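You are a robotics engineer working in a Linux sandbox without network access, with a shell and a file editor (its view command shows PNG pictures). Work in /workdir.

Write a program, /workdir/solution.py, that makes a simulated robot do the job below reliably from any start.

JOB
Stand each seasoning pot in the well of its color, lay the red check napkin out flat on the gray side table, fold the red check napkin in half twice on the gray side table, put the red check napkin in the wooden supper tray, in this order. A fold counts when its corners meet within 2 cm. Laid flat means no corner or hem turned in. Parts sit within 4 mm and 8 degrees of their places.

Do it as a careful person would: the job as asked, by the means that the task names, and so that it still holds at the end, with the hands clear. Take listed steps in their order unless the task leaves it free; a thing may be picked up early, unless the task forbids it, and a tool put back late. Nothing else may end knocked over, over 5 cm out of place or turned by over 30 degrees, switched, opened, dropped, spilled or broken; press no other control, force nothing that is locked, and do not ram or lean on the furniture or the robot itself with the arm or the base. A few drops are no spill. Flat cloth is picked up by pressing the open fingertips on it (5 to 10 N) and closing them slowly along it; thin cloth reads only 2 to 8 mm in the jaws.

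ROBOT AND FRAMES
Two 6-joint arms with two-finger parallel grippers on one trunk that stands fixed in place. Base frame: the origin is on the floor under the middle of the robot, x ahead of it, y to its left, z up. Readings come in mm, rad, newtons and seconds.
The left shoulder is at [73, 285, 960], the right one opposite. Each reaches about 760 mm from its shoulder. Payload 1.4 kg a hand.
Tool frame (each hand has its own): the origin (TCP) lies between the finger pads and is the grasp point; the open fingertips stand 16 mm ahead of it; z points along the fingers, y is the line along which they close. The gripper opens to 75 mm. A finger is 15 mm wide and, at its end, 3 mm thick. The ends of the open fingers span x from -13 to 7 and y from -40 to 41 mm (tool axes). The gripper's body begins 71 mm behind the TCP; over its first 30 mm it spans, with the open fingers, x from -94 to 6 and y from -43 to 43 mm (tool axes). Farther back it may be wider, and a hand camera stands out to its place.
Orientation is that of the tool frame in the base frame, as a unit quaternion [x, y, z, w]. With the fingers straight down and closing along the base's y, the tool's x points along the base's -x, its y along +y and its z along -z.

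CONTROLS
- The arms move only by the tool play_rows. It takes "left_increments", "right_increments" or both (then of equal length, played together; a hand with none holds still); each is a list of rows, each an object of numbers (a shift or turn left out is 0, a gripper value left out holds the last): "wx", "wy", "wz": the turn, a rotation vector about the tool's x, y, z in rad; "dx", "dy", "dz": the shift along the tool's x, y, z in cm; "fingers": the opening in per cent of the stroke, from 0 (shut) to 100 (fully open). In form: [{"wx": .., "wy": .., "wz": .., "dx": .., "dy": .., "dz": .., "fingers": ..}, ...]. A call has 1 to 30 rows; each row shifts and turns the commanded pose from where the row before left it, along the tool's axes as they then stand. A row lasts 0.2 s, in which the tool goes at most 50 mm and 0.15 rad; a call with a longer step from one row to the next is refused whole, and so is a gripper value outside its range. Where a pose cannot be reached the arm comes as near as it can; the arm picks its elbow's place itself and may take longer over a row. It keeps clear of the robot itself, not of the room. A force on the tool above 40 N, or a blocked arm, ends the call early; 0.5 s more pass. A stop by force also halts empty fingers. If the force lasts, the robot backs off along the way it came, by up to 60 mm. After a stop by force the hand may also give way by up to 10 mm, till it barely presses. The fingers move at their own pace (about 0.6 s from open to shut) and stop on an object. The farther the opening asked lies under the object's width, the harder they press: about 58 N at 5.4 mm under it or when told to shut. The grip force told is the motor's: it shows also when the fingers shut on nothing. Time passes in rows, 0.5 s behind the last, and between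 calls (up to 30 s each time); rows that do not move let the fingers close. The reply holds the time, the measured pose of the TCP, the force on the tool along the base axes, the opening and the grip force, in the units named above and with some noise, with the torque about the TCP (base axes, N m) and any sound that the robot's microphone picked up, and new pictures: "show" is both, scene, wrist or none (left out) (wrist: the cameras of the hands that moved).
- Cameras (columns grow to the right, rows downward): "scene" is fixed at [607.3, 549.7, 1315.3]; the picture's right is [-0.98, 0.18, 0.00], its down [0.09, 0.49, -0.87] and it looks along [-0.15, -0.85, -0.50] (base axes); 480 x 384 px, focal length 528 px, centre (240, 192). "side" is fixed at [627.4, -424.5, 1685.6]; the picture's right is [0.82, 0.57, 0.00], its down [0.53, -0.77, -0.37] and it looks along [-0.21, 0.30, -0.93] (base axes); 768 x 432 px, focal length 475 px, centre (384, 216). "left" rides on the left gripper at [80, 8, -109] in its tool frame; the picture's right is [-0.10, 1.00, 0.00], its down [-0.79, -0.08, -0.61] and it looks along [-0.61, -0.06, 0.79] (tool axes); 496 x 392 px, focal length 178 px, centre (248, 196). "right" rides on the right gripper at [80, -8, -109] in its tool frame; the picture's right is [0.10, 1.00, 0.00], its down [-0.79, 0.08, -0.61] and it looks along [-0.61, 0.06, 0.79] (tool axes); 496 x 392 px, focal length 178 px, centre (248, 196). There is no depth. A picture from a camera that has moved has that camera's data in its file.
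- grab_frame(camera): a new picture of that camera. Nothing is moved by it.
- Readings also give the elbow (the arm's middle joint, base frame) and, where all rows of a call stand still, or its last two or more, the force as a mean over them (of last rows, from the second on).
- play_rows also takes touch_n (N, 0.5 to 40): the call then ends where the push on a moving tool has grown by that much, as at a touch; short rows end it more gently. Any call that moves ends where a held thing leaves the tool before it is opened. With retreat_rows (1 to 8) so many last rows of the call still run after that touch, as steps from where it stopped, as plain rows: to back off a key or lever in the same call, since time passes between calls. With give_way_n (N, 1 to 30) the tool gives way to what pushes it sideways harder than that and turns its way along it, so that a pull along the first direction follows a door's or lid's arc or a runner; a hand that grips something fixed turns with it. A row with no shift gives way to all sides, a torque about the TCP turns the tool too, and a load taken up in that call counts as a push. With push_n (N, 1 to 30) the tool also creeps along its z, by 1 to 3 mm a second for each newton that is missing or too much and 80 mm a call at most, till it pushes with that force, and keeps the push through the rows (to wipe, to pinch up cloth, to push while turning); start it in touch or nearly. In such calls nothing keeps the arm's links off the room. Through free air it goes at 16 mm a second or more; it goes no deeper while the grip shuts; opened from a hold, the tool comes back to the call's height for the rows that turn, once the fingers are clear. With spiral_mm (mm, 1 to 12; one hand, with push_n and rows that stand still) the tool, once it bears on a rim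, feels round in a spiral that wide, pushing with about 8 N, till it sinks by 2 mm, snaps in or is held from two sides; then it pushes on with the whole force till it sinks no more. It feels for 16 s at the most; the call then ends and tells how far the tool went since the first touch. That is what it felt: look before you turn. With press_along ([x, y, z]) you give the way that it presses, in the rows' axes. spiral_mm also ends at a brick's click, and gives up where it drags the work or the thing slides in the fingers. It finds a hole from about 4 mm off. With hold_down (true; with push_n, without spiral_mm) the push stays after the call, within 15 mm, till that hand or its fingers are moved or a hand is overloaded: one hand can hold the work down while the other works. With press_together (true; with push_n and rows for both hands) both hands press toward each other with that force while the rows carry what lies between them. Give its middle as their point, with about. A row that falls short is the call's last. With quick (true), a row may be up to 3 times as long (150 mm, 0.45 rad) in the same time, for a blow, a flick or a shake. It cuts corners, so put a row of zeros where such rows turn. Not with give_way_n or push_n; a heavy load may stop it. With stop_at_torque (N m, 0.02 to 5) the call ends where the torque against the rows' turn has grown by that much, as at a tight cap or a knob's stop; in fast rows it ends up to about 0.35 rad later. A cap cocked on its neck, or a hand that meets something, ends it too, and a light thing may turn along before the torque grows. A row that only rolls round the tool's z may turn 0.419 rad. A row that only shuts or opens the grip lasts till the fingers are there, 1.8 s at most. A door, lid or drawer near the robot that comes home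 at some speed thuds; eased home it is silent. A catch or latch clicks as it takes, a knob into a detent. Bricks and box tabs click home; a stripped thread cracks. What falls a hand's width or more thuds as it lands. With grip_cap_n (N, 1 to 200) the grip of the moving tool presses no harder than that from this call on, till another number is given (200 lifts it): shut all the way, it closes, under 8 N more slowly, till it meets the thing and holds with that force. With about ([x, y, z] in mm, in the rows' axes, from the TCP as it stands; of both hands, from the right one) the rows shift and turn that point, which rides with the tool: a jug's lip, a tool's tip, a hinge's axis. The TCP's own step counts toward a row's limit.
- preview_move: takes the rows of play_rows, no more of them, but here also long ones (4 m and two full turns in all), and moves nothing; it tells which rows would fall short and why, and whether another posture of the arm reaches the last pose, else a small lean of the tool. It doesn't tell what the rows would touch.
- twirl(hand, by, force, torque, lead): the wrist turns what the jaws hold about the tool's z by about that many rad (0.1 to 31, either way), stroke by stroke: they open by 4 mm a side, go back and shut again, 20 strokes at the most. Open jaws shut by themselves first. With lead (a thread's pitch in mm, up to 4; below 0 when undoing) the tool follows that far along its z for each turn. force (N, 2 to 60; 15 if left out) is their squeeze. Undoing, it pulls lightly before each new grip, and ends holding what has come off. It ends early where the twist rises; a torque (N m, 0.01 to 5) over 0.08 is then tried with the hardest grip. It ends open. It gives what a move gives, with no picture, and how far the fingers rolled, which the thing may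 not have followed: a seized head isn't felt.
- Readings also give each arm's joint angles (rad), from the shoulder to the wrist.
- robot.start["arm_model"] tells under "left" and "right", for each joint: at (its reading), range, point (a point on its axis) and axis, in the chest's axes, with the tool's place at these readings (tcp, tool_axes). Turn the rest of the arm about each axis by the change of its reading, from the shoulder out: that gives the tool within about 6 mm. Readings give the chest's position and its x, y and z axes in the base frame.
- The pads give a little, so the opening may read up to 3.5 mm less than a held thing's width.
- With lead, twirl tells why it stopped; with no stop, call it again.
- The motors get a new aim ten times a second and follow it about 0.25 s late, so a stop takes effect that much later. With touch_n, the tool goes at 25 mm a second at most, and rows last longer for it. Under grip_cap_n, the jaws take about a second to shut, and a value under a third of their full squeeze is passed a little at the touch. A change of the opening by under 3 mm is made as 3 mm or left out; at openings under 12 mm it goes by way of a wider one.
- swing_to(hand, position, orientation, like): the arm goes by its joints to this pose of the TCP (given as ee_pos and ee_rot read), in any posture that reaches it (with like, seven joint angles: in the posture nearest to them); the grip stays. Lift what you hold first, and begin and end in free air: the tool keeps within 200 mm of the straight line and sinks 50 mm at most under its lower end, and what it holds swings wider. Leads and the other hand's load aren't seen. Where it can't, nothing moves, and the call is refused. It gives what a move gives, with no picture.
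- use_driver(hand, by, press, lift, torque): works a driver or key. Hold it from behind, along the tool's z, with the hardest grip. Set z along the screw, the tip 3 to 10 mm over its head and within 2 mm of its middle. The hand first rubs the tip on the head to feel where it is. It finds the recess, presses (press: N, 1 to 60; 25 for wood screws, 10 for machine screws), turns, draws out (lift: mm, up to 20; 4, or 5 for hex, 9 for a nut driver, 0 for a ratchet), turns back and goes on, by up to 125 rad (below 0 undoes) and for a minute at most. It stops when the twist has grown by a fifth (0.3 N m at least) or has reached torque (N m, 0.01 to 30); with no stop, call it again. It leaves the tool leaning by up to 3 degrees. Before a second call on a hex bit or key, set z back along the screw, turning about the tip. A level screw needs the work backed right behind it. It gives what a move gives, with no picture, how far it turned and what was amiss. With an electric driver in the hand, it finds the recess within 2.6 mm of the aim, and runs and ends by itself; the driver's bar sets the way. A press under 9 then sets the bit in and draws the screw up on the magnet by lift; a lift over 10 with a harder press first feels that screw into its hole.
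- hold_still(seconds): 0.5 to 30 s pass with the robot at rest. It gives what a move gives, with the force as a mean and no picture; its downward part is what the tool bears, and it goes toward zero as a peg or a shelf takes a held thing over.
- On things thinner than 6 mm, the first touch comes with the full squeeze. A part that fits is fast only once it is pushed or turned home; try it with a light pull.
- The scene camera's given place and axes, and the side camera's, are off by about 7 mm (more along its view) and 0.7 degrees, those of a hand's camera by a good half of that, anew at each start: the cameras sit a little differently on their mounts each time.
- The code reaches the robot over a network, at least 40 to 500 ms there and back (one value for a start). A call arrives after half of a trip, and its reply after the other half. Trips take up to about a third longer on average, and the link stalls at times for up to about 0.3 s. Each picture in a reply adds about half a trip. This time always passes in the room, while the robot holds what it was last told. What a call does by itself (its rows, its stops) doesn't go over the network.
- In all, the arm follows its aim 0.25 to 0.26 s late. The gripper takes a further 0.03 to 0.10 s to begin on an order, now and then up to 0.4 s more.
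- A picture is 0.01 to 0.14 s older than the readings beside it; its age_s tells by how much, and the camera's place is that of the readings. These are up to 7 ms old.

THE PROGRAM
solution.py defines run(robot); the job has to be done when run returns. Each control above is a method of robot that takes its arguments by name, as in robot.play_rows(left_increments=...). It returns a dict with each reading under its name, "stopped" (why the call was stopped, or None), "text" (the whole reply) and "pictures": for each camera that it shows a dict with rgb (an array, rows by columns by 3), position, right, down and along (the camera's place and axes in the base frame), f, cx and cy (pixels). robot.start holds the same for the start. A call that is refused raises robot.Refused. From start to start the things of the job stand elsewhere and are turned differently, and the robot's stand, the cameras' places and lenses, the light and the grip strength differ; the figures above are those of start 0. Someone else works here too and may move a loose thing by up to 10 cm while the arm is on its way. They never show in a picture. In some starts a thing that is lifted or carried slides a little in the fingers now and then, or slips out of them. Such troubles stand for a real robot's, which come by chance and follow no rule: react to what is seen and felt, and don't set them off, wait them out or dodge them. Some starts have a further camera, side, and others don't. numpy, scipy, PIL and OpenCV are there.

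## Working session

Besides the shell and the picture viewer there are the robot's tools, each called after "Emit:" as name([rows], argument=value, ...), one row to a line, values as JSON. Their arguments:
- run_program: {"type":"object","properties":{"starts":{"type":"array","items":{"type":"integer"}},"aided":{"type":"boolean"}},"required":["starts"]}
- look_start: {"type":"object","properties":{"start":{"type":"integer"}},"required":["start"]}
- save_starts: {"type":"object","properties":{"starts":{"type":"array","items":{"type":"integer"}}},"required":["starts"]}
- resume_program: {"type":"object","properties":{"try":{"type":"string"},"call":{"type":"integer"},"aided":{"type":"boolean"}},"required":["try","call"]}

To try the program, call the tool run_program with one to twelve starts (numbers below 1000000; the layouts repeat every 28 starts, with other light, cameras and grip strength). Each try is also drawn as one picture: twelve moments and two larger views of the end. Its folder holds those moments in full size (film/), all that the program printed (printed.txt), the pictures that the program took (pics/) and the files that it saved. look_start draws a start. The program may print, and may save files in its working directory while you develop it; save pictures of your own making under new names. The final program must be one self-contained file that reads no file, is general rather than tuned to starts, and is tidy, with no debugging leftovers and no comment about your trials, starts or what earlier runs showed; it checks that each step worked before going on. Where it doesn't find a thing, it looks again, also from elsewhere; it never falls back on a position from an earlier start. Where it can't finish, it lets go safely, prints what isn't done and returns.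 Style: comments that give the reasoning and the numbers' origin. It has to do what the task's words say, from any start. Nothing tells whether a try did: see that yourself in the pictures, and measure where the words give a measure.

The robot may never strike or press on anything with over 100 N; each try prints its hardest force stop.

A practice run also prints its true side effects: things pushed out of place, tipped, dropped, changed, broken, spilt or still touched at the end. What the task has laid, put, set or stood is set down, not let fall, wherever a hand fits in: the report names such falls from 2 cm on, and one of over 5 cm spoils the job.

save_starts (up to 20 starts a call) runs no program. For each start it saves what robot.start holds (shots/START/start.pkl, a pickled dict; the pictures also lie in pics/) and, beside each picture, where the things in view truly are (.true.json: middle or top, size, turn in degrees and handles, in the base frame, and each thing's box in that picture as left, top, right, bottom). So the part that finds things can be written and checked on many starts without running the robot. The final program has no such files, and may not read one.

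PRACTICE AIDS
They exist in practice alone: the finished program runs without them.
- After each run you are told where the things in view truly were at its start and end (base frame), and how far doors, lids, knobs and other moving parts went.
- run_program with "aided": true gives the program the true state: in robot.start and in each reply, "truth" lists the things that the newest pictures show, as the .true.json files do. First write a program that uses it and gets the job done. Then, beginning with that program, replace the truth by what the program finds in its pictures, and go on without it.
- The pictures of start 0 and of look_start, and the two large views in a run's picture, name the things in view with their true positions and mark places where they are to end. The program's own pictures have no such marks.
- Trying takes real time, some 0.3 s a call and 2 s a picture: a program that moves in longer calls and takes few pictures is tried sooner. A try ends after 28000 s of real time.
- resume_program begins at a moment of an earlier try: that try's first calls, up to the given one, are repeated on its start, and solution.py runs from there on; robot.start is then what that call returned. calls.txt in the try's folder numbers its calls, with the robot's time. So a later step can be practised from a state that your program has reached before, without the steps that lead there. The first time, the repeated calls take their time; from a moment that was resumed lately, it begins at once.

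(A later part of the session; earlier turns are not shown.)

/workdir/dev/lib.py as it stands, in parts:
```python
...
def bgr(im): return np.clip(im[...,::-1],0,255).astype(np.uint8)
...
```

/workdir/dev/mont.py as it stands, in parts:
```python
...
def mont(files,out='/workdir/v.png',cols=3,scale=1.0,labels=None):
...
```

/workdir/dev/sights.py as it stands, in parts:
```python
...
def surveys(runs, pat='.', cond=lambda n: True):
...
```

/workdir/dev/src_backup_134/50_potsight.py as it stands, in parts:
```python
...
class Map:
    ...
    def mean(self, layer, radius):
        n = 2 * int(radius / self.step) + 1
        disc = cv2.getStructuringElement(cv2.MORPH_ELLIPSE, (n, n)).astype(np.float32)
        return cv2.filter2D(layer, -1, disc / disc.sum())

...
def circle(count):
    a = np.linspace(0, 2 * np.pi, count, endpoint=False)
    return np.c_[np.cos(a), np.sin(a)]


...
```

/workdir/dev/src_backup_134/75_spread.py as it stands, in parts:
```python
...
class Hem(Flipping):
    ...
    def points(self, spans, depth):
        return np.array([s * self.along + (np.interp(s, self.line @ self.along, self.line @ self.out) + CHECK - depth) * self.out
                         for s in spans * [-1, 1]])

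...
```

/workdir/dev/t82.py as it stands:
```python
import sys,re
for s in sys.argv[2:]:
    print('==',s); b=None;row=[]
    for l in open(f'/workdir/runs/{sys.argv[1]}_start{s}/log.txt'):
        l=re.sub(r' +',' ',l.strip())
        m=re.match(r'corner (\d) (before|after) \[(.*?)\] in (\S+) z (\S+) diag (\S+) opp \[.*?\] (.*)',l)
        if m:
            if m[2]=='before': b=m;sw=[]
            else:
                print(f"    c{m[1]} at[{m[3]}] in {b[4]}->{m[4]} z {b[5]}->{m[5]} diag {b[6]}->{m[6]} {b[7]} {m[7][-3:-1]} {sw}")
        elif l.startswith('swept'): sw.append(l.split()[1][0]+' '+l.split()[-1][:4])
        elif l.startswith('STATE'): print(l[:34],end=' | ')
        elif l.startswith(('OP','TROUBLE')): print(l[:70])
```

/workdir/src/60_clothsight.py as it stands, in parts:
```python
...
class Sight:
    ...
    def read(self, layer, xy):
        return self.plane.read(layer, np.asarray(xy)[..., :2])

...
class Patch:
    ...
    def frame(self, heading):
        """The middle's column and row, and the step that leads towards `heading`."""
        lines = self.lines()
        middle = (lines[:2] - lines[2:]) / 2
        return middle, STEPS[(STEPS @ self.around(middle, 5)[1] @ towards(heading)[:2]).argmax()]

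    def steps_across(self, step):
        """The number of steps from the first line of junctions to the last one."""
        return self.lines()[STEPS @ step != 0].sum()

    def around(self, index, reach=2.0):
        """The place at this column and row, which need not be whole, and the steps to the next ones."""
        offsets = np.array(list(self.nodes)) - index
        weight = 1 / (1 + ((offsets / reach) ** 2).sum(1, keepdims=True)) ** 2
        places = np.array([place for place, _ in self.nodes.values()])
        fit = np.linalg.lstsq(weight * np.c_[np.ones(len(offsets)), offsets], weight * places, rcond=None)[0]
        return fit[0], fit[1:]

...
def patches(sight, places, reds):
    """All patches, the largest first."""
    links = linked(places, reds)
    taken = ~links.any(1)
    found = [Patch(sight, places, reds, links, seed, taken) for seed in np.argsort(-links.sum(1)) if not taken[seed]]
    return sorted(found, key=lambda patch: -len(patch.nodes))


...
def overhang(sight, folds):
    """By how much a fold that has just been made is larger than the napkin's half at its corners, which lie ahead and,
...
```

```bash
cd /workdir; for s in 199 193; do echo == $s; grep -A22 "OP scoopFolding" runs/134_start$s/log.txt | grep -v align | grep -E "OP|shut|low|apex|patted|clung|NAP|tilt " | cut -c1-190 | tail -16; done; echo; grep -h -A8 "OP scoopFolding" runs/134_start*/log.txt runs/128_start*/log.txt runs/125_start*/log.txt | grep -E "shut" | cut -c1-24,70-190 | head -60
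```

```text
== 199
OP scoopFolding [[-277.0, 439.0], [-276.0, 187.0]] (44, (-28, 0), [(-90, 30), (90, 30)])
   tilt -28 0 41
   low w 75.1 75.1 tips [-238.5  439.3  -10.7] [-241.5  186.8   -9.8] [[-272, 166, -5], [15, 169, 1], [18, 464, 1], [-269, 449, 11]]
   shut w 1.7 1.7 tips [-252.8  437.9    7.9] [-254.8  185.7    6.8] [[-261, 171, 29], [15, 169, 1], [18, 464, 1], [-261, 439, 27]]
   apex w 1.7 1.7 tips [-230.5  437.4  141.9] [-229.4  186.3  142.4] [[-226, 175, 167], [-83, 169, 1], [-78, 461, 1], [-230, 435, 165]]
   patted w 0.0 0.0 tips [-91.  450.7  17.4] [-84.8 177.   15.4] [[-72, 167, 2], [-76, 169, 1], [-78, 464, 1], [-81, 455, 2]]
NAP op7 view 79 [[-74, 167, 742], [-78, 169, 741], [-78, 464, 741], [-81, 455, 742]] 0.5 769.0 sides [288, 5, 295, 10] t 863.9 real 1198 call 0
OP turn 91
OP scoopFolding [[-278.0, 390.0], [-272.0, 283.0]] (54, (-28, 0), [(-90, 39), (90, 51)])
   tilt -25 0 55
   low w 74.5 75.1 tips [-236.2  391.5   -8.4] [-235.4  282.4   -8.2] [[24, 416, 4], [22, 412, 1], [-274, 409, -5], [-267, 405, 0]]
   shut w 2.0 1.7 tips [-252.4  390.4    8.4] [-249.7  282.5   10. ] [[15, 409, 4], [16, 405, 1], [-260, 402, 28], [-225, 398, 18]]
   apex w 2.0 1.7 tips [-231.8  389.6  141.7] [-230.4  282.7  139.8] [[-83, 412, 3], [-83, 408, 1], [-232, 400, 165], [-190, 272, 22]]
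   patted w 0.0 0.0 tips [-87.2 400.9  16.9] [-89.  275.7  20.6] [[-83, 412, 1], [-83, 409, 1], [-78, 402, 3], [-158, 274, 2]]
NAP op11 view 98 [[-83, 412, 741], [-83, 409, 741], [-78, 402, 743], [-159, 275, 742]] 0.26 764.0 sides [157, 3, 9, 151] t 1100.3 real 1486 call 0
OP spin 136.3170032471059 (-50, 10) 0.4162945339658841
== 193
OP scoopFolding [[-277.0, 396.0], [-278.0, 293.0]] (72, (-36, 0), [(-90, 49), (90, 49)])
   tilt -36 0 72
   low w 74.8 75.0 tips [-238.1  395.6   -6.4] [-243.3  292.7   -5.5] [[-274, 406, 5], [14, 419, 4], [6, 417, 1], [-275, 383, -17]]
   shut w 1.9 2.3 tips [-249.5  395.5    7. ] [-254.3  293.7    9.1] [[-263, 405, 28], [14, 419, 4], [6, 416, 1], [-278, 376, -4]]
OP undo
NAP op22 view 153 [[-226, 411, 747], [61, 409, 744], [52, 407, 741], [-235, 384, 741]] 0.51 755.0 sides [29, 287, 10, 288] t 1728.0 real 2085 call 0
OP slide [[-230.0, 394.0], [-233.0, 290.0]] None
NAP op23 view 157 [[-272, 412, 745], [18, 413, 744], [9, 411, 741], [-274, 386, 730]] 0.51 755.0 sides [30, 290, 10, 284] t 1785.1 real 2135 call 0
OP scoopFolding [[-275.0, 397.0], [-277.0, 294.0]] (72, (-36, 0), [(-90, 49), (90, 49)])
   tilt -36 0 73
   low w 75.0 75.0 tips [-237.   396.8   -5.7] [-245.6  293.8   -5.7] [[-272, 410, 5], [18, 413, 4], [9, 411, 1], [-273, 384, -10]]
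   shut w 1.7 2.1 tips [-247.7  396.6    8.5] [-254.9  294.5    9.2] [[-260, 411, 26], [18, 413, 4], [9, 411, 1], [-277, 381, -1]]
   apex w 1.7 2.1 tips [-231.2  395.3  142.6] [-230.8  294.   141.3] [[-232, 404, 168], [-79, 423, 4], [-88, 420, 1], [-246, 291, 106]]
   patted w 0.0 0.0 tips [-81.3 411.   17.8] [-75.7 292.3  17.6] [[-73, 421, 7], [-78, 423, 3], [-88, 420, 1], [-132, 288, 9]]
NAP op24 view 168 [[-73, 422, 747], [-78, 424, 743], [-88, 421, 741], [-133, 289, 749]] 0.27 766.0 sides [146, 7, 11, 140] t 1864.8 real 2262 call 0
OP hem 3 239 313 [[-88.0, 282.0], [-85.0, 382.0]]

   shut w 0.0 2.2 tips [[[-265, 170, 24], [7, 164, 1], [9, 449, 17], [-264, 428, 11]]
   shut w 1.9 1.7 tips [[[-259, 172, 28], [-253, 432, 13], [16, 460, 1], [13, 170, 1]]
   shut w 2.9 2.1 tips [[[5, 431, 1], [-259, 391, 15], [-264, 403, 26], [10, 425, 1]]
   shut w 1.6 1.6 tips [[[22, 169, 1], [23, 455, 3], [-256, 453, 28], [-260, 174, 28]]
   shut w 2.2 1.9 tips [[[11, 390, 1], [-259, 375, 27], [-257, 375, 27], [16, 389, 5]]
   shut w 1.8 0.0 tips [[[-264, 455, 28], [13, 456, 6], [15, 165, 1], [-238, 215, 24]]
   shut w 1.8 0.0 tips [[[-268, 455, 28], [13, 454, 6], [12, 163, 1], [-244, 217, 18]]
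   shut w 1.8 0.0 tips [[[-265, 453, 29], [14, 451, 6], [13, 160, 1], [-243, 217, 18]]
   shut w 1.8 0.0 tips [[[-264, 450, 29], [15, 450, 6], [16, 160, 1], [-240, 216, 17]]
   shut w 1.9 1.9 tips [[[-262, 445, 28], [-267, 171, 25], [22, 163, 1], [13, 453, 9]]
   shut w 1.9 2.3 tips [[[-263, 405, 28], [14, 419, 4], [6, 416, 1], [-278, 376, -4]]
   shut w 1.7 2.1 tips [[[-260, 411, 26], [18, 413, 4], [9, 411, 1], [-277, 381, -1]]
   shut w 1.7 1.6 tips [[[-261, 169, 25], [-264, 441, 27], [19, 463, 1], [22, 170, 1]]
   shut w 2.1 2.0 tips [[[14, 427, 6], [-263, 409, 25], [-265, 410, 28], [11, 430, 1]]
   shut w 1.8 1.9 tips [[[13, 161, 1], [-255, 204, 13], [-259, 455, 28], [23, 452, 2]]
   shut w 2.1 1.9 tips [[[20, 423, 1], [-1, 412, 2], [-261, 411, 30], [-260, 409, 26]]
   shut w 1.6 1.6 tips [[[-263, 171, 31], [7, 171, 1], [17, 452, 1], [-261, 443, 29]]
   shut w 2.2 2.2 tips [[[17, 418, 3], [12, 410, 1], [-260, 397, 27], [-258, 403, 26]]
   shut w 1.7 1.7 tips [[[-261, 171, 29], [15, 169, 1], [18, 464, 1], [-261, 439, 27]]
   shut w 2.0 1.7 tips [[[15, 409, 4], [16, 405, 1], [-260, 402, 28], [-225, 398, 18]]
   shut w 1.9 1.5 tips [[[-267, 164, 27], [-254, 432, 15], [15, 461, 1], [11, 172, 14]]
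   shut w 1.9 1.5 tips [[[-262, 165, 29], [-257, 428, 18], [17, 456, 1], [14, 165, 11]]
   shut w 2.6 2.2 tips [[[8, 428, 2], [-266, 394, 29], [-255, 395, 11], [5, 426, 1]]
   shut w 1.7 1.7 tips [[[-253, 455, 28], [-255, 174, 28], [25, 166, 4], [12, 458, 1]]
   shut w 2.1 0.0 tips [[[2, 467, 3], [-14, 197, 33], [-255, 164, -16], [-254, 448, 14]]
   shut w 1.7 1.7 tips [[[-258, 456, 29], [-268, 179, 30], [16, 163, 13], [19, 446, 1]]
   shut w 2.3 2.3 tips [[[-265, 407, 33], [4, 404, 20], [6, 412, 5], [-277, 378, -13]]
   shut w 1.6 1.6 tips [[[25, 457, 1], [21, 167, 8], [-261, 171, 25], [-254, 451, 26]]
   shut w 2.1 2.1 tips [[[-259, 414, 30], [20, 422, 4], [21, 420, 4], [-259, 411, 31]]
   shut w 1.5 1.5 tips [[[-262, 449, 26], [-261, 174, 23], [13, 178, 10], [13, 457, 1]]
   shut w 2.0 2.4 tips [[[-264, 410, 30], [7, 414, 4], [8, 415, 3], [-266, 417, 26]]
   shut w 1.6 1.8 tips [[[-260, 472, 27], [-263, 194, 26], [19, 190, 1], [22, 472, 5]]
   shut w 2.1 2.1 tips [[[-263, 407, 34], [16, 421, 5], [15, 419, 1], [-263, 410, 30]]
   shut w 1.8 1.8 tips [[[-260, 168, 25], [14, 165, 1], [17, 457, 1], [-258, 421, 23]]
   shut w 2.2 2.2 tips [[[16, 408, 1], [13, 405, 1], [-250, 403, 1], [-264, 403, 31]]
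   shut w 1.7 2.0 tips [[[-262, 175, 32], [13, 171, 1], [18, 459, 1], [-259, 437, 33]]
   shut w 1.7 2.4 tips [[[17, 392, 5], [5, 389, 1], [-278, 348, -1], [-255, 370, 25]]
   shut w 0.0 1.7 tips [[[19, 381, 5], [7, 377, 1], [-280, 348, -4], [-215, 374, 5]]
   shut w 0.0 1.7 tips [[[17, 381, 4], [6, 377, 1], [-281, 348, -4], [-215, 375, 5]]
   shut w 1.7 1.7 tips [[[-265, 183, 34], [14, 166, 1], [16, 461, 1], [-261, 436, 33]]
   shut w 1.7 1.7 tips [[[19, 165, 6], [-259, 172, 25], [-256, 448, 29], [26, 450, 1]]
   shut w 1.8 1.8 tips [[[-264, 451, 24], [-263, 170, 26], [16, 157, 1], [17, 452, 1]]
   shut w 2.1 2.1 tips [[[-265, 395, 31], [12, 415, 1], [5, 428, 1], [-268, 391, 34]]
   shut w 1.7 1.7 tips [[[-261, 175, 27], [14, 169, 1], [17, 460, 3], [-254, 431, 26]]
   shut w 2.4 2.4 tips [[[9, 399, 1], [8, 402, 1], [-259, 368, 28], [-255, 370, 23]]
   shut w 1.8 1.8 tips [[[-269, 444, 34], [-273, 170, 20], [11, 156, 5], [10, 449, 2]]
   shut w 1.8 1.8 tips [[[-268, 436, 33], [-277, 170, 18], [16, 157, 4], [10, 449, 1]]
   shut w 1.7 1.7 tips [[[-260, 170, 31], [19, 174, 2], [17, 463, 2], [-264, 451, 30]]
   shut w 1.7 1.9 tips [[[19, 424, 3], [12, 428, 2], [-259, 409, 25], [-228, 411, 25]]
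   shut w 0.0 1.7 tips [[[13, 395, 3], [7, 399, 2], [-270, 389, -24], [-225, 395, 4]]
   shut w 1.8 1.8 tips [[[-258, 452, 28], [19, 449, 13], [20, 161, 6], [-247, 183, 31]]
   shut w 2.4 2.1 tips [[[-253, 406, 26], [-254, 403, 26], [20, 422, 1], [21, 412, 1]]
   shut w 1.8 1.6 tips [[[9, 467, 3], [-263, 446, 27], [-262, 171, 30], [19, 188, 11]]
   shut w 1.6 1.6 tips [[[16, 163, 2], [-267, 174, 17], [-261, 446, 27], [22, 443, 3]]
   shut w 2.4 2.0 tips [[[15, 429, 1], [13, 421, 14], [-260, 405, 25], [-261, 406, 24]]
   shut w 1.8 1.6 tips [[[-268, 444, 29], [12, 447, 1], [20, 159, 2], [-266, 168, 21]]
   shut w 2.2 2.2 tips [[[-267, 397, 29], [-265, 389, 25], [12, 414, 2], [7, 409, 14]]
   shut w 1.5 2.0 tips [[[17, 154, 4], [-260, 174, 28], [-256, 445, 25], [20, 446, 8]]
   shut w 2.2 1.8 tips [[[25, 414, 3], [22, 407, 3], [-253, 399, 28], [-255, 400, 28]]
   shut w 0.0 2.5 tips [[[-270, 443, -24], [-232, 170, 16], [-1, 152, 1], [11, 435, 4]]
```

```bash
cd /workdir; for s in 198 195; do echo == $s; grep -n -E "^plan|^done|^check|^survey|^hover|foot|STOP|tray not" runs/134_start$s/log.txt | cut -c1-170 | head -42; done
```

```text
== 198
1:survey {'green': [312.0, -330.0], 'red': [340.0, -497.0], 'black': [312.0, -203.0], 'white': [331.0, -431.0]}
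2:plan green [(0, 0), (0, 0)]
3:hover green true off [ 2.2  0.5 -2.5] tilt 1 tray [ 2.4 -4.7]
4:   foot 756.1 [-0.3, -0.2, 0.4]
5:   foot 747.1 [0.6, -0.2, 7.4]
6:done green True True 72.1
7:plan black [(0, 0), (0, 0)]
8:hover black true off [ 0.2 -0.2 -3.5] tilt 1 tray [ 1.8 -3.6]
9:   foot 754.3 [-0.9, 0.6, 0.4]
10:   foot 747.4 [1.7, -1.2, 7.5]
11:done black True True 98.3
12:plan white [(45, 0), (45, 0)]
13:hover white true off [ 2.2  0.5 -1.5] tilt 1 tray [ 2.3 -3.8]
14:   foot 755.6 [-1.4, 0.0, 0.9]
15:   foot 746.0 [1.5, 0.0, 5.6]
16:done white True True 122.1
17:plan red [(-75, 48), (0, 48)]
18:   STOP ['right'] stopped in row 11 (right hand): the held thing left the tool; the commanded pose is now th 139.9
19:done red True False 139.9
20:survey {}
21:survey {}
22:survey {}
23:survey {}
24:survey {}
25:survey {}
26:survey {}
27:survey {}
28:check {'green': [1.4, 0.2], 'red': [11.1, -13.1], 'black': [0.2, 0.3], 'white': [0.8, 0.8]}
29:check {'red': [12.0, -11.8]}
30:survey {}
31:survey {}
32:survey {}
33:survey {}
34:survey {}
35:survey {}
36:survey {}
37:survey {}
38:survey {}
39:survey {}
40:survey {}
41:survey {}
42:check {'green': [1.2, 0.4], 'red': [11.2, -13.0], 'black': [0.2, 0.8], 'white': [0.8, 0.8]}
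== 195
1:survey {'green': [338.0, -202.0], 'red': [348.0, -499.0], 'black': [333.0, -357.0], 'white': [389.0, -139.0]}
2:plan black [(0, 0), (0, 0)]
3:hover black true off [ 1.2  0.8 -0.5] tilt 0 tray [2.4 0.2]
4:   foot 755.3 [-0.8, -1.3, 0.4]
5:   foot 746.0 [-2.9, 0.1, 3.1]
6:done black True True 78.9
7:plan green [(-15, 0), (0, 0)]
8:hover green true off [ 1.2  1.5 -1.5] tilt 1 tray [ 2.9 -1.2]
9:   foot 753.0 [0.1, 0.5, 0.6]
10:   foot 747.0 [0.5, 0.0, 4.4]
11:done green True True 103.2
12:plan white [(0, 0), (45, 0)]
13:hover white true off [ 1.2 -0.5  0.5] tilt 1 tray [4.3 0.7]
14:   foot 754.5 [1.4, 0.2, 0.6]
15:   foot 745.1 [-0.5, -0.1, 1.9]
16:done white True True 130.5
17:plan red [(-75, 48), (0, 48)]
18:   STOP ['right'] stopped in row 6 (right hand): the held thing left the tool; the commanded pose is now the 144.5
19:done red True False 147.9
20:survey {'red': [312.0, -481.0]}
21:plan red [(-75, 40), (-60, 40)]
22:done red False False 172.1
23:survey {'red': [312.0, -480.0]}
24:plan red [(-75, 40), (-60, 40)]
25:done red False False 197.5
26:survey {'red': [312.0, -483.0]}
27:plan red [(-75, 40), (-60, 40)]
28:done red False False 222.6
29:survey {'red': [312.0, -481.0]}
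30:plan red [(-75, 40), (-60, 40)]
31:done red False False 247.5
32:survey {'red': [312.0, -481.0]}
33:plan red [(-75, 40), (-60, 40)]
34:done red False False 272.7
35:survey {'red': [312.0, -483.0]}
36:plan red [(-90, 40), (-60, 40)]
37:done red False False 305.6
38:survey {'red': [311.0, -427.0]}
39:plan red [(0, 8), (90, 8)]
40:done red False False 336.7
41:survey {'red': [315.0, -430.0]}
42:plan red [(0, 8), (90, 8)]
```

```bash
cd /workdir; for s in 197 189; do echo == $s; grep -B2 -A22 "OP scoopFolding" runs/134_start$s/log.txt | grep -v align | grep -E "OP|shut|low|apex|down|combed|patted|clung|NAP|tilt " | cut -c1-170 | head -12; done; for s in 192 188; do echo == $s; grep -E "^STATE|^OP|shut|tilt -|PREVIEW|TROUBLE" runs/134_start$s/log.txt | awk '/STATE flat/{f=1} f' | cut -c1-150 | head -26; done; cat dev/t85.py dev/sights.py
```

```text
== 197
NAP op5 view 71 [[12, 162, 741], [-279, 171, 748], [-271, 459, 731], [20, 452, 742]] 0.98 748.0 sides [290, 291, 289, 291] t 659.9 real 799 call 0
OP scoopFolding [[-275.0, 440.0], [-277.0, 189.0]] (52, (-28, 0), [(-90, 30), (90, 30)])
   tilt -28 0 52
   low w 75.0 75.0 tips [-238.8  440.3  -10.3] [-242.6  189.6   -9.8] [[15, 162, 1], [-276, 172, 8], [-268, 460, -9], [23, 452, 2]]
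   shut w 1.8 1.9 tips [-250.7  438.7    9.4] [-256.2  190.     7.6] [[13, 161, 1], [-255, 204, 13], [-259, 455, 28], [23, 452, 2]]
   apex w 1.8 1.9 tips [-231.3  437.8  140.6] [-232.4  189.7  141.8] [[-79, 160, 1], [-229, 204, 150], [-232, 450, 160], [-70, 449, 2]]
   down w 1.8 1.9 tips [-112.   433.6   10.6] [-101.8  176.     9.8] [[-79, 160, 1], [-94, 188, 15], [-107, 441, 33], [-66, 445, 1]]
   combed left 37 30
   combed right 37 14
   combed w 29.8 13.9 tips [-74.3 431.2  33.1] [-59.3 178.9  31.6] [[-79, 160, 1], [-88, 182, 2], [-68, 446, 3], [-66, 447, 1]]
   patted w 0.0 0.0 tips [-87.7 440.9  17.4] [-80.6 168.5  17.6] [[-79, 159, 1], [-88, 181, 2], [-61, 443, 1], [-65, 448, 1]]
NAP op6 view 83 [[-82, 159, 741], [-91, 181, 742], [-64, 443, 741], [-68, 448, 741]] 0.49 754.0 sides [289, 24, 263, 6] t 755.2 real 959 call 0
== 189
NAP op13 view 109 [[-277, 171, 748], [-271, 449, 754], [13, 460, 741], [10, 170, 741]] 0.98 754.0 sides [287, 278, 285, 290] t 1322.5 real 1788 call 0
OP scoopFolding [[-273.0, 437.0], [-277.0, 191.0]] (53, (-28, 0), [(-90, 39), (90, 28)])
   tilt -28 0 54
   low w 75.0 75.0 tips [-238.7  436.5  -10. ] [-243.1  190.6   -9.9] [[-274, 171, 8], [-268, 449, 14], [16, 460, 1], [13, 170, 1]]
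   shut w 1.9 1.7 tips [-253.6  435.1    7.4] [-255.1  191.1    8.1] [[-259, 172, 28], [-253, 432, 13], [16, 460, 1], [13, 170, 1]]
   apex w 1.9 1.7 tips [-229.3  435.6  141.3] [-231.1  190.6  142.4] [[-229, 172, 163], [-228, 427, 144], [-81, 461, 1], [-88, 173, 1]]
   down w 1.9 1.7 tips [-117.1  440.5    7.8] [-106.5  188.6    7.8] [[-88, 173, 24], [-111, 436, 11], [-83, 461, 1], [-86, 172, 1]]
   combed left 37 30
   combed right 37 14
   combed w 29.8 13.7 tips [-82.4 440.1  31.8] [-73.  188.5  32.9] [[-80, 173, 2], [-93, 445, 2], [-83, 462, 1], [-86, 169, 1]]
   patted w 0.0 0.0 tips [-93.9 448.2  17.6] [-85.1 182.6  18.9] [[-78, 172, 1], [-96, 444, 1], [-82, 462, 1], [-84, 169, 1]]
NAP op14 view 121 [[-81, 172, 741], [-99, 444, 741], [-85, 462, 741], [-87, 169, 741]] 0.51 754.0 sides [7, 273, 23, 293] t 1409.2 real 1922 call 0
== 192
STATE flat 280.0517809263137 [360] folds 0 area 0.96 steps 0 None
OP slide [[-241.0, 447.0], [-241.0, 191.0]] None
STATE flat 288.00347220129134 [361] folds 0 area 0.97 steps 1 None
OP scoopFolding [[-278.0, 437.0], [-276.0, 187.0]] (50, (-36, 0), [(-90, 38), (90, 38)])
   tilt -36 0 50
   shut w 1.8 0.0 tips [-255.1  435.3    9.6] [-253.7  187.1    6.3] [[-264, 455, 28], [13, 456, 6], [15, 165, 1], [-238, 215, 24]]
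OP undo
STATE flat 283.600070521853 [362] folds 0 area 0.96 steps 0 None
OP slide [[-273.0, 409.0], [-226.0, 160.0]] None
STATE flat 283.1783890059409 [357] folds 0 area 0.96 steps 1 None
OP slide [[-262.0, 371.0], [-174.0, 134.0]] None
STATE flat 286.8466489258677 [361] folds 0 area 0.97 steps 2 None
OP scoopFolding [[-279.0, 439.0], [-277.0, 187.0]] (50, (-36, 0), [(-90, 38), (90, 36)])
   tilt -36 0 50
   shut w 1.8 0.0 tips [-256.7  438.3    6.7] [-255.8  186.4    7.7] [[-268, 455, 28], [13, 454, 6], [12, 163, 1], [-244, 217, 18]]
OP undo
STATE flat 278.44209451877066 [358] folds 0 area 0.96 steps 0 None
OP slide [[-277.0, 413.0], [-230.0, 162.0]] None
STATE flat 260.85244871382747 [333] folds 0 area 0.93 steps 1 None
OP slide [[-233.0, 417.0], [-191.0, 164.0]] None
STATE flat 280.21063505870006 [361] folds 0 area 0.97 steps 2 None
OP scoopFolding [[-276.0, 439.0], [-276.0, 187.0]] (50, (-36, 0), [(-90, 38), (90, 36)])
   tilt -36 0 50
   shut w 1.8 0.0 tips [-254.9  437.3    8. ] [-253.3  187.1   10. ] [[-265, 453, 29], [14, 451, 6], [13, 160, 1], [-243, 217, 18]]
OP undo
STATE open 0.95 [348, 4] folds 0 area 0.95 steps 4 None
== 188
STATE flat 263.06082946725456 [361] folds 0 area 0.97 steps 0 None
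OP slide [[-250.0, 446.0], [-253.0, 190.0]] None
STATE flat 262.0324407396916 [359] folds 0 area 0.97 steps 1 None
OP slide [[-259.0, 445.0], [-278.0, 193.0]] None
STATE flat 264.34447223272895 [354] folds 0 area 0.96 steps 2 None
OP slide [[-258.0, 419.0], [-233.0, 164.0]] None
STATE flat 266.49953095643525 [354] folds 0 area 0.96 steps 3 None
OP scoopFolding [[-283.0, 439.0], [-279.0, 188.0]] (56, (-25, 0), [(-90, 37), (90, 25)])
   PREVIEW left hand would fall short: row 3 (row 3: the arm would meet the robot's body; short by 11.0 mm and 0.0 rad; another posture of the arm rea
   tilt -21 0 57
   shut w 0.0 2.2 tips [-260.7  439.1    8. ] [-261.9  187.4    7.7] [[-265, 170, 24], [7, 164, 1], [9, 449, 17], [-264, 428, 11]]
OP undo
STATE open 0.96 [359] folds 0 area 0.99 steps 5 None
OP slide [[-280.0, 407.0], [-237.0, 164.0]] None
STATE open 0.97 [395] folds None area 1.13 steps 6 None
OP slide [[-272.0, 379.0], [-191.0, 143.0]] None
STATE open 0.96 [239, 123] folds None area 1.07 steps 7 None
OP slide [[-259.0, 346.0], [-136.0, 124.0]] None
STATE open 0.88 [313, 4] folds 0 area 0.89 steps 8 None
OP slide [[-279.0, 397.0], [-267.0, 167.0]] None
# t85.py run start:op ... : orthophoto of these states (right hand views only) with true corners
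from lib import *
import re
ims=[];lab=[];res=1/float(sys.argv[2])
for a in sys.argv[3:]:
    run,s,op=([sys.argv[1]]+a.split(':'))[-3:];d=f'/workdir/runs/{run}_start{s}'
    l=[l for l in open(d+'/log.txt') if l.startswith(f'NAP op{op} ')][0];n=int(l.split()[3])
    vs=[load_view(g) for k in range(n-2,n+1) for g in glob.glob(f'{d}/views/{k:03d}_r*.pkl')]
    t=vs[0].d['tray']
    X,Y=np.meshgrid(np.arange(t[0]+130,t[0]-295,-res),np.arange(t[1]+510,t[1]+120,-res),indexing='ij');Q=np.stack([X,Y,0*X+742],-1)
    w=np.array([(sample(v.free,v.project(Q))>.99)*(unit(v.camera[0]-Q)[...,2]+.01)/np.linalg.norm(v.camera[0]-Q,axis=2) for v in vs])
    I=np.array([sample(v.image,v.project(Q)) for v in vs]);im=np.take_along_axis(I,w.argmax(0)[None,...,None],0)[0]
    im=bgr(im*200/np.percentile(im[...,0],97)).copy()
    nn=vs[-1].truth.get('red check napkin')
    for i,c in enumerate(nn['own_corners'] if nn else []):
        u,v=int((t[1]+510-c[1])/res),int((t[0]+130-c[0]-3)/res);cv2.circle(im,(u,v),2,(0,255,0),-1);cv2.putText(im,f'{i}:{c[2]-740:.0f}',(u+3,v),0,.4,(0,255,0))
    ims.append(im);lab.append(a)
mont(ims,cols=int(1700/ims[0].shape[1]),labels=lab)
# sights(runs, pattern): yields (tag, Sight, truth, tray) of logged surveys
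from lib import *
import os
def surveys(runs, pat='.', cond=lambda n: True):
    for d in sum([sorted(glob.glob(f'/workdir/runs/{r}*')) for r in runs], []):
        if not os.path.exists(d + '/log.txt'): continue
        for l in open(d + '/log.txt'):
            m = re.match(r'NAP (\S+) view (\d+)', l)
            if not m or not re.search(pat, m.group(1)): continue
            n = int(m.group(2)); fs = [g for k in range(n - 3, n + 1) for g in glob.glob(f'{d}/views/{k:03d}_[rl]*.pkl')]
            if len(fs) < 4 or 'left' not in fs[0] or any('left' in f for f in fs[1:]): continue
            last = load_view(fs[-1]); nn = last.truth.get('red check napkin')
            if not nn or not cond(nn): continue
            vs = [load_view(f) for f in fs[:-1]] + [last]; t = last.d['tray']
            S = Sight(vs, place(t, [-310, 100, 0]), place(t, [WALLS[0], 520, 0]), CLOTH_Z - 1); S.tray = t; S.views = vs
            yield os.path.basename(d).replace('_start', '_') + ' ' + m.group(1), S, nn
```

```bash
cd /workdir/dev; grep -h "NAP op" ../runs/134_start188/log.txt | sed -n 13,13p | cut -c1-140; cat > t98.py <<'EOF'
from sights import *
import multiprocessing as mp
def one(w):
    r,op=w.split(':')
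    for tag,S,nn in surveys([r],op+'$'):
        c=np.array(nn['own_corners'],float); t=S.tray
        lo=S.points.min(0)-15; hi=S.points.max(0)+15
        X,Y=np.meshgrid(np.arange(hi[0],lo[0],-.6),np.arange(hi[1],lo[1],-.6),indexing='ij')
        im=S.read(S.rgb,np.stack([X,Y],-1)); im=bgr(im*200/np.percentile(im[...,0],97)).copy()
        for i,p in enumerate(c):
            u,v=int((hi[1]-p[1]+2)/.6),int((hi[0]-p[0]-3)/.6);cv2.circle(im,(u,v),2,(0,255,0),-1);cv2.putText(im,f'{i}:{p[2]-740:.0f}',(u+3,v),0,.4,(0,255,0))
        out=np.zeros((330,560,3),np.uint8); im=im[:330,:560]; out[:im.shape[0],:im.shape[1]]=im
        return out,tag
with mp.Pool(2) as P: R=[x for x in P.map(one,sys.argv[1:]) if x]
mont([a for a,b in R],cols=3,labels=[b for a,b in R])
EOF
python3 t98.py 134_start197:op6 134_start189:op14 134_start190:op7 134_start199:op11 134_start197:op10 134_start188:op12
```

```text
NAP op12 view 99 [[-253, 168, 741], [34, 170, 741], [35, 442, 760], [-228, 438, 756]] 0.95 760.0 sides [272, 287, 273, 263] t 1140.5 real 16
```

View /workdir/v.png

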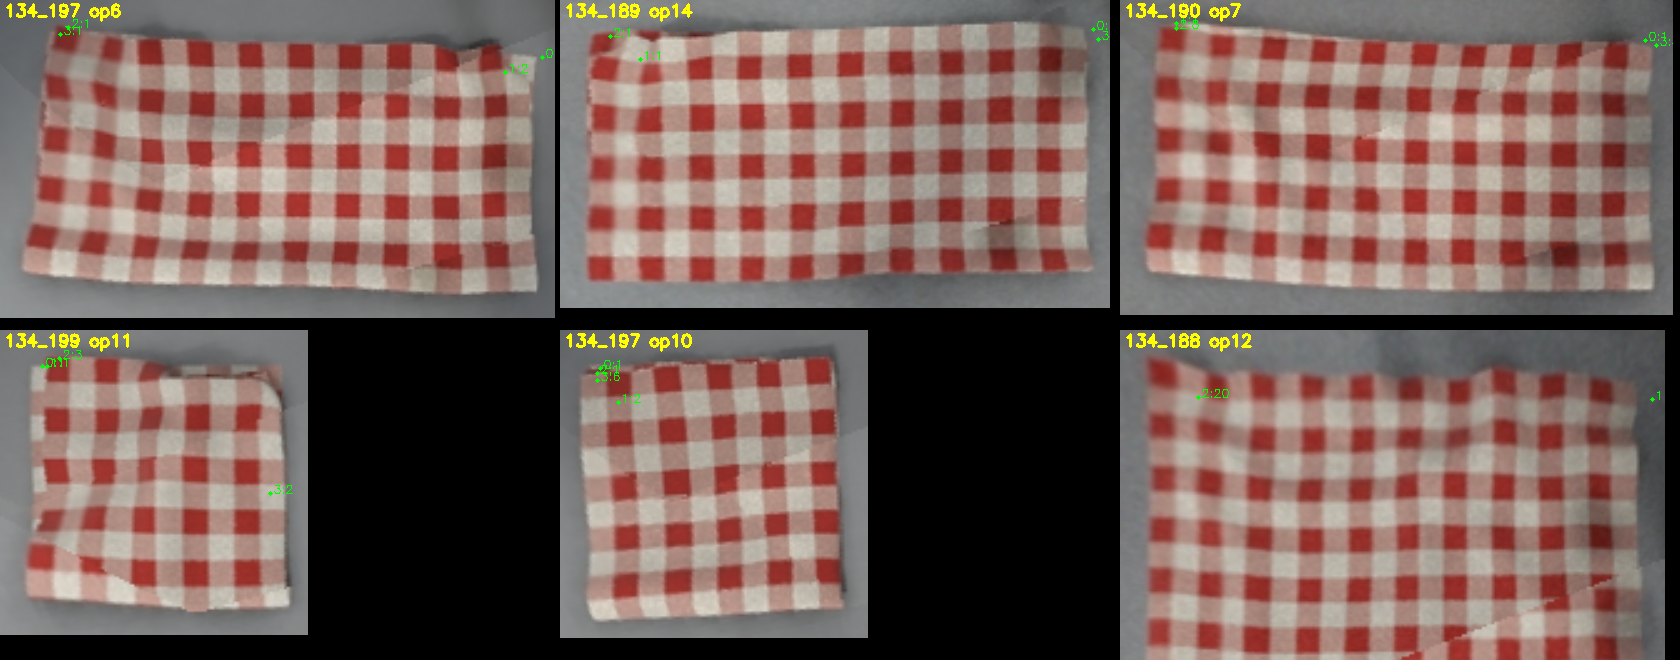

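```bash
cd /workdir/dev; cat > t99.py <<'EOF'
from sights import *
import multiprocessing as mp
def off(sight, side, depth):
    patch = sight.patches[0]
    (middle, step), aside = patch.frame(0), patch.frame(side)[1]
    corner = middle + patch.steps_across(step) / 2 * step + patch.steps_across(aside) / 2 * aside
    due = (np.floor(corner + (step + aside) / 2) % 2 == 0).sum()
    p = patch.around(corner + depth * (step + aside), 1.5)[0]
    return float(sight.read(sight.stripes, p + np.mgrid[-1:2, -1:2].reshape(2, -1).T * 1.0).mean() - due)
def one(w):
    r,op,g=w
    for tag,S,nn in surveys([r],op+'$'):
        f=int(g[1]); p=S.patches[0]
        return f"{tag:14s} f{f} gap {g[2]:>3s} over {overhang(S,f):3.0f} steps {p.steps_across(p.frame(0)[1])},{p.steps_across(p.frame(90)[1])} " + '  '.join(' '.join('%5.2f'%off(S,s,d) for d in (.45,.6,.72)) for s in ((90,-90) if f==1 else (90,)))
jobs=[]
for d in sorted(glob.glob('/workdir/runs/134_*')+glob.glob('/workdir/runs/128_*')+glob.glob('/workdir/runs/125_*')):
    op=None
    for l in open(d+'/log.txt'):
        if l.startswith('NAP'): op=l.split()[1]
        if l.startswith('GAP'): jobs.append((os.path.basename(d),op,l.split()))
print(len(jobs))
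with mp.Pool(2) as P: R=[x for x in P.map(one,jobs,1) if x]
print('\n'.join(sorted(R,key=lambda s:(s[15:17],int(s[22:25])))))
EOF
time OMP_NUM_THREADS=1 OPENBLAS_NUM_THREADS=1 python3 t99.py; cd ..; for s in 191 194; do echo == $s; python3 dev/t82.py 134 $s | cut -c1-110 | tail -14; grep "NAP op" runs/134_start$s/log.txt | tail -13 | cut -c1-105; grep corners runs/134_start$s/log.txt; done
```

```text
44
128_179 op7    f1 gap   6 over   1 steps 8,18 -0.32 -0.45 -0.64   0.00 -0.05 -0.60
125_173 op11   f1 gap   8 over  10 steps 9,18 -0.62 -0.60 -0.60   0.00  0.00  0.00
128_184 op5    f1 gap   8 over  10 steps 8,18  0.02  0.00  0.00  -0.11 -0.10 -0.18
125_169 op8    f1 gap   9 over   7 steps 8,18 -0.24 -0.26 -0.30   0.00  0.00  0.00
125_170 op13   f1 gap   9 over   4 steps 8,18  0.00  0.00  0.00  -0.17 -0.18 -0.54
134_190 op7    f1 gap   9 over   3 steps 8,18  0.00  0.00 -0.13  -0.23 -0.22 -0.29
134_196 op12   f1 gap  10 over   6 steps 8,18 -0.19 -0.23 -0.18   0.00  0.00  0.00
134_199 op7    f1 gap  10 over   2 steps 8,18 -0.34 -0.25  0.15   0.00  0.00  0.00
134_198 op4    f1 gap  12 over   2 steps 8,18 -0.28 -0.45 -0.67   0.00  0.00  0.00
128_180 op4    f1 gap  13 over   6 steps 8,18  0.00  0.00  0.00  -0.25 -0.29 -0.40
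134_193 op18   f1 gap  13 over   3 steps 8,18  0.00  0.00  0.00  -0.24 -0.26 -0.33
125_175 op7    f1 gap  14 over   1 steps 8,18 -0.39 -0.39 -0.48   0.00  0.00 -0.01
125_164 op12   f1 gap  15 over   6 steps 8,18  0.00  0.00  0.00  -0.26 -0.30 -0.44
125_166 op12   f1 gap  17 over   4 steps 8,18 -0.40 -0.51 -0.58   0.00  0.00  0.00
125_172 op5    f1 gap  17 over   6 steps 8,18  0.00  0.00  0.00  -0.09 -0.10 -0.15
128_176 op15   f1 gap  17 over   3 steps 8,18 -0.40 -0.68 -0.93   0.00  0.00  0.00
128_178 op7    f1 gap  17 over   3 steps 8,18  0.00  0.00  0.00  -0.35 -0.37 -0.47
128_185 op7    f1 gap  17 over   1 steps 8,18 -0.36 -0.61 -0.89   0.00  0.00  0.00
125_167 op7    f1 gap  19 over   5 steps 8,18  0.00  0.00  0.00  -0.32 -0.31 -0.34
128_176 op8    f1 gap  19 over   3 steps 8,18 -0.43 -0.11 -0.24   0.00  0.00  0.00
125_175 op19   f1 gap  20 over   4 steps 8,18 -0.21 -0.95 -1.78  -0.26 -0.46 -0.78
125_172 op17   f1 gap  21 over   5 steps 8,18  0.00  0.00  0.00  -0.11 -0.19 -0.17
134_189 op14   f1 gap  23 over   3 steps 8,18  1.00  0.97  0.57   0.00  0.00  0.00
128_186 op7    f1 gap  24 over   2 steps 8,18 -0.40 -0.41 -0.54   0.00  0.00  0.00
134_197 op6    f1 gap  24 over   3 steps 8,18  0.00 -0.06 -0.51  -0.38 -0.78 -0.97
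125_167 op14   f1 gap  25 over   5 steps 8,18  0.00  0.00  0.00  -0.32 -0.34 -0.37
134_190 op11   f2 gap   9 over   1 steps 8,8 -0.29 -0.32 -0.41
134_198 op8    f2 gap   9 over   7 steps 8,8  0.00  0.00 -0.07
134_196 op16   f2 gap  11 over   7 steps 8,8  0.00  0.00  0.00
125_170 op16   f2 gap  12 over   2 steps 8,8 -0.37 -0.48 -0.58
128_179 op11   f2 gap  12 over   3 steps 8,9  0.00  0.00  0.00
128_180 op8    f2 gap  13 over   3 steps 8,8 -0.35 -0.39 -0.45
125_166 op15   f2 gap  14 over   7 steps 8,8  0.00 -0.18 -0.98
128_184 op9    f2 gap  14 over  14 steps 8,8 -0.15 -0.15 -0.21
134_189 op18   f2 gap  20 over  10 steps 8,9  0.00 -0.01 -0.27
125_173 op14   f2 gap  21 over   7 steps 8,8 -0.27 -0.31 -0.40
125_172 op8    f2 gap  23 over   6 steps 8,8 -0.22 -0.29 -0.45
125_172 op20   f2 gap  23 over   5 steps 8,8 -0.15 -0.14 -0.17
134_197 op10   f2 gap  23 over  -0 steps 8,8 -0.36 -0.40 -0.40
128_176 op19   f2 gap  24 over  18 steps 9,8 -0.01 -0.25 -0.74
125_175 op24   f2 gap  30 over   4 steps 8,9 -0.07 -1.06 -1.87
128_185 op15   f2 gap  34 over  10 steps 8,9 -0.32 -0.28 -0.28
125_175 op10   f2 gap  58 over  16 steps 9,8  0.02  0.04  0.10
134_199 op11   f2 gap 157 over   6 steps 8,8  0.00  0.00 -0.21
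== 191
STATE open 0.99 [358] folds 0 area | OP scoopOpenSheet [[-274.0, 439.0], [-271.0, 188.0]] (50, (-28, 0), [(
OP undo
STATE open 0.96 [324] folds 0 area | OP slide [[-230.0, 442.0], [-232.0, 218.0]] None
STATE open 0.99 [355] folds 0 area | OP scoopOpenSheet [[-277.0, 423.0], [-273.0, 171.0]] (56, (-28, 0), [(
OP undo
STATE open 0.95 [327] folds 0 area | OP slide [[-233.0, 426.0], [-231.0, 202.0]] None
STATE open 0.99 [355] folds 0 area | OP scoopHem [[-276.0, 423.0], [-275.0, 214.0]] (60, (-28, 0), [(-90, 3
STATE open 0.99 [356] folds 0 area | OP wide 89 604 313 [[1.0, 435.0], [-191.0, 437.0]]
STATE open 0.86 [276, 12] folds No | OP hem 1 386 313 [[44.0, 212.0], [51.0, 369.0]]
STATE open 0.77 [229, 15] folds No | OP wide -87 579 313 [[-180.0, 207.0], [7.0, 216.0]]
STATE open 0.94 [338] folds 0 area | OP slide [[-235.0, 423.0], [-226.0, 168.0]] None
STATE open 0.93 [345] folds 0 area | OP scoopOpenSheet [[-277.0, 439.0], [-275.0, 186.0]] (58, (-28, 0), [(
STATE open 0.97 [333, 6] folds 0 a | OP slide [[-241.0, 442.0], [-238.0, 189.0]] None
STATE open 0.98 [360] folds 0 area | OP scoopOpenSheet [[-277.0, 435.0], [-275.0, 189.0]] (59, (-28, 0), [(
NAP op5 view 73 [[-240, 468, 741], [-244, 194, 756], [31, 156, 741], [49, 445, 741]] 0.98 757.0 sides [29
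NAP op6 view 77 [[-269, 451, 732], [-260, 177, 755], [19, 157, 741], [18, 449, 741]] 0.99 757.0 sides [28
NAP op7 view 85 [[-230, 454, 741], [-199, 190, 763], [30, 154, 741], [61, 445, 741]] 0.96 763.0 sides [29
NAP op8 view 89 [[-272, 436, 731], [-242, 172, 764], [20, 145, 741], [16, 437, 741]] 0.99 764.0 sides [28
NAP op9 view 97 [[-233, 438, 741], [-197, 173, 765], [31, 143, 741], [58, 434, 741]] 0.95 765.0 sides [29
NAP op10 view 101 [[-271, 435, 732], [-245, 168, 766], [18, 141, 741], [18, 433, 741]] 0.99 766.0 sides [
NAP op11 view 109 [[48, 435, 746], [12, 182, 740], [-251, 151, 741], [-243, 445, 741]] 0.99 750.0 sides [
NAP op12 view 115 [[54, 156, 746], [-224, 187, 749], [-225, 379, 742], [52, 445, 741]] 0.86 764.0 sides [
NAP op13 view 121 [[52, 204, 754], [-226, 200, 749], [-257, 411, 741], [-13, 346, 741]] 0.77 767.0 sides 
NAP op14 view 127 [[51, 385, 741], [52, 164, 753], [-222, 141, 741], [-235, 438, 741]] 0.94 760.0 sides [
NAP op15 view 131 [[10, 399, 741], [13, 180, 753], [-271, 158, 730], [-274, 455, 737]] 0.93 759.0 sides [
NAP op16 view 139 [[-241, 456, 741], [-238, 167, 741], [54, 164, 741], [52, 442, 741]] 0.97 751.0 sides [
NAP op17 view 143 [[-275, 451, 733], [-267, 173, 730], [18, 158, 741], [18, 443, 741]] 0.98 751.0 sides [
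   corners [(1, np.int64(1)), (0, -1), (3, 1), (0, 1), (0, -1)]
== 194
STATE open 0.91 [342] folds 0 area | OP slide [[-233.0, 406.0], [-220.0, 157.0]] None
STATE open 0.93 [342] folds 0 area | OP scoopOpenSheet [[-275.0, 434.0], [-274.0, 186.0]] (133, (-28, 0), [
STATE open 0.94 [339, 4, 4] folds  | OP slide [[-220.0, 455.0], [-244.0, 207.0]] None
STATE open 0.96 [360] folds 0 area | OP scoopOpenSheet [[-276.0, 437.0], [-276.0, 194.0]] (137, (-25, 0), [
STATE open 0.95 [355] folds 0 area | OP wide 86 589 313 [[9.0, 445.0], [-183.0, 453.0]]
STATE open 0.92 [346] folds 0 area | OP slide [[-237.0, 423.0], [-214.0, 175.0]] None
STATE open 0.95 [352] folds 0 area | OP scoopOpenSheet [[-275.0, 440.0], [-278.0, 192.0]] (133, (-28, 0), [
STATE open 0.98 [360] folds 0 area | OP slide [[-240.0, 450.0], [-242.0, 204.0]] None
STATE open 0.98 [360] folds 0 area | OP scoopOpenSheet [[-275.0, 437.0], [-279.0, 195.0]] (138, (-25, 0), [
OP noroom
OP undo
STATE open 0.95 [360] folds 0 area | OP slide [[-225.0, 441.0], [-236.0, 195.0]] None
STATE open 0.98 [360] folds 0 area | OP scoopOpenSheet [[-276.0, 434.0], [-276.0, 192.0]] (134, (-28, 0), [
STATE open 0.96 [359] folds 0 area | OP wide 87 515 313 [[8.0, 440.0], [-169.0, 456.0]]
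NAP op5 view 59 [[46, 273, 749], [-131, 173, 742], [-206, 412, 741], [-102, 481, 744]] 0.57 771.0 sides [
NAP op6 view 65 [[61, 147, 747], [-203, 146, 760], [-228, 421, 741], [36, 412, 748]] 0.91 760.0 sides [26
NAP op7 view 69 [[17, 169, 745], [-259, 176, 760], [-269, 451, 735], [2, 433, 753]] 0.93 760.0 sides [265
NAP op8 view 77 [[-244, 185, 742], [22, 197, 741], [60, 453, 741], [-210, 464, 741]] 0.94 752.0 sides [28
NAP op9 view 81 [[-274, 170, 733], [-10, 197, 741], [14, 459, 741], [-267, 448, 739]] 0.96 752.0 sides [2
NAP op10 view 89 [[53, 172, 744], [-213, 193, 755], [-233, 463, 741], [45, 441, 753]] 0.95 755.0 sides [2
NAP op11 view 95 [[-211, 149, 741], [-211, 420, 756], [-7, 394, 741], [61, 188, 755]] 0.92 762.0 sides [2
NAP op12 view 99 [[-279, 166, 740], [-250, 434, 756], [-10, 399, 741], [5, 182, 755]] 0.95 761.0 sides [2
NAP op13 view 107 [[48, 164, 747], [36, 433, 741], [-235, 465, 744], [-239, 184, 741]] 0.98 751.0 sides [
NAP op14 view 111 [[13, 149, 744], [2, 423, 741], [-270, 452, 741], [-272, 174, 731]] 0.98 751.0 sides [2
NAP op15 view 117 [[46, 142, 745], [41, 411, 741], [-219, 456, 744], [-233, 176, 741]] 0.95 751.0 sides [
NAP op16 view 121 [[17, 152, 744], [0, 424, 741], [-272, 450, 738], [-270, 171, 735]] 0.98 751.0 sides [2
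NAP op17 view 129 [[-248, 175, 741], [-201, 442, 750], [62, 449, 741], [39, 171, 757]] 0.96 757.0 sides [
   corners [(1, np.int64(-1)), (1, -1), (0, 1), (0, 1), (0, -1)]
   corners [(1, np.int64(-1)), (0, -1), (0, 1), (2, 1), (0, -1)]
real	0m24.354s
user	0m46.693s
sys	0m0.866s
```

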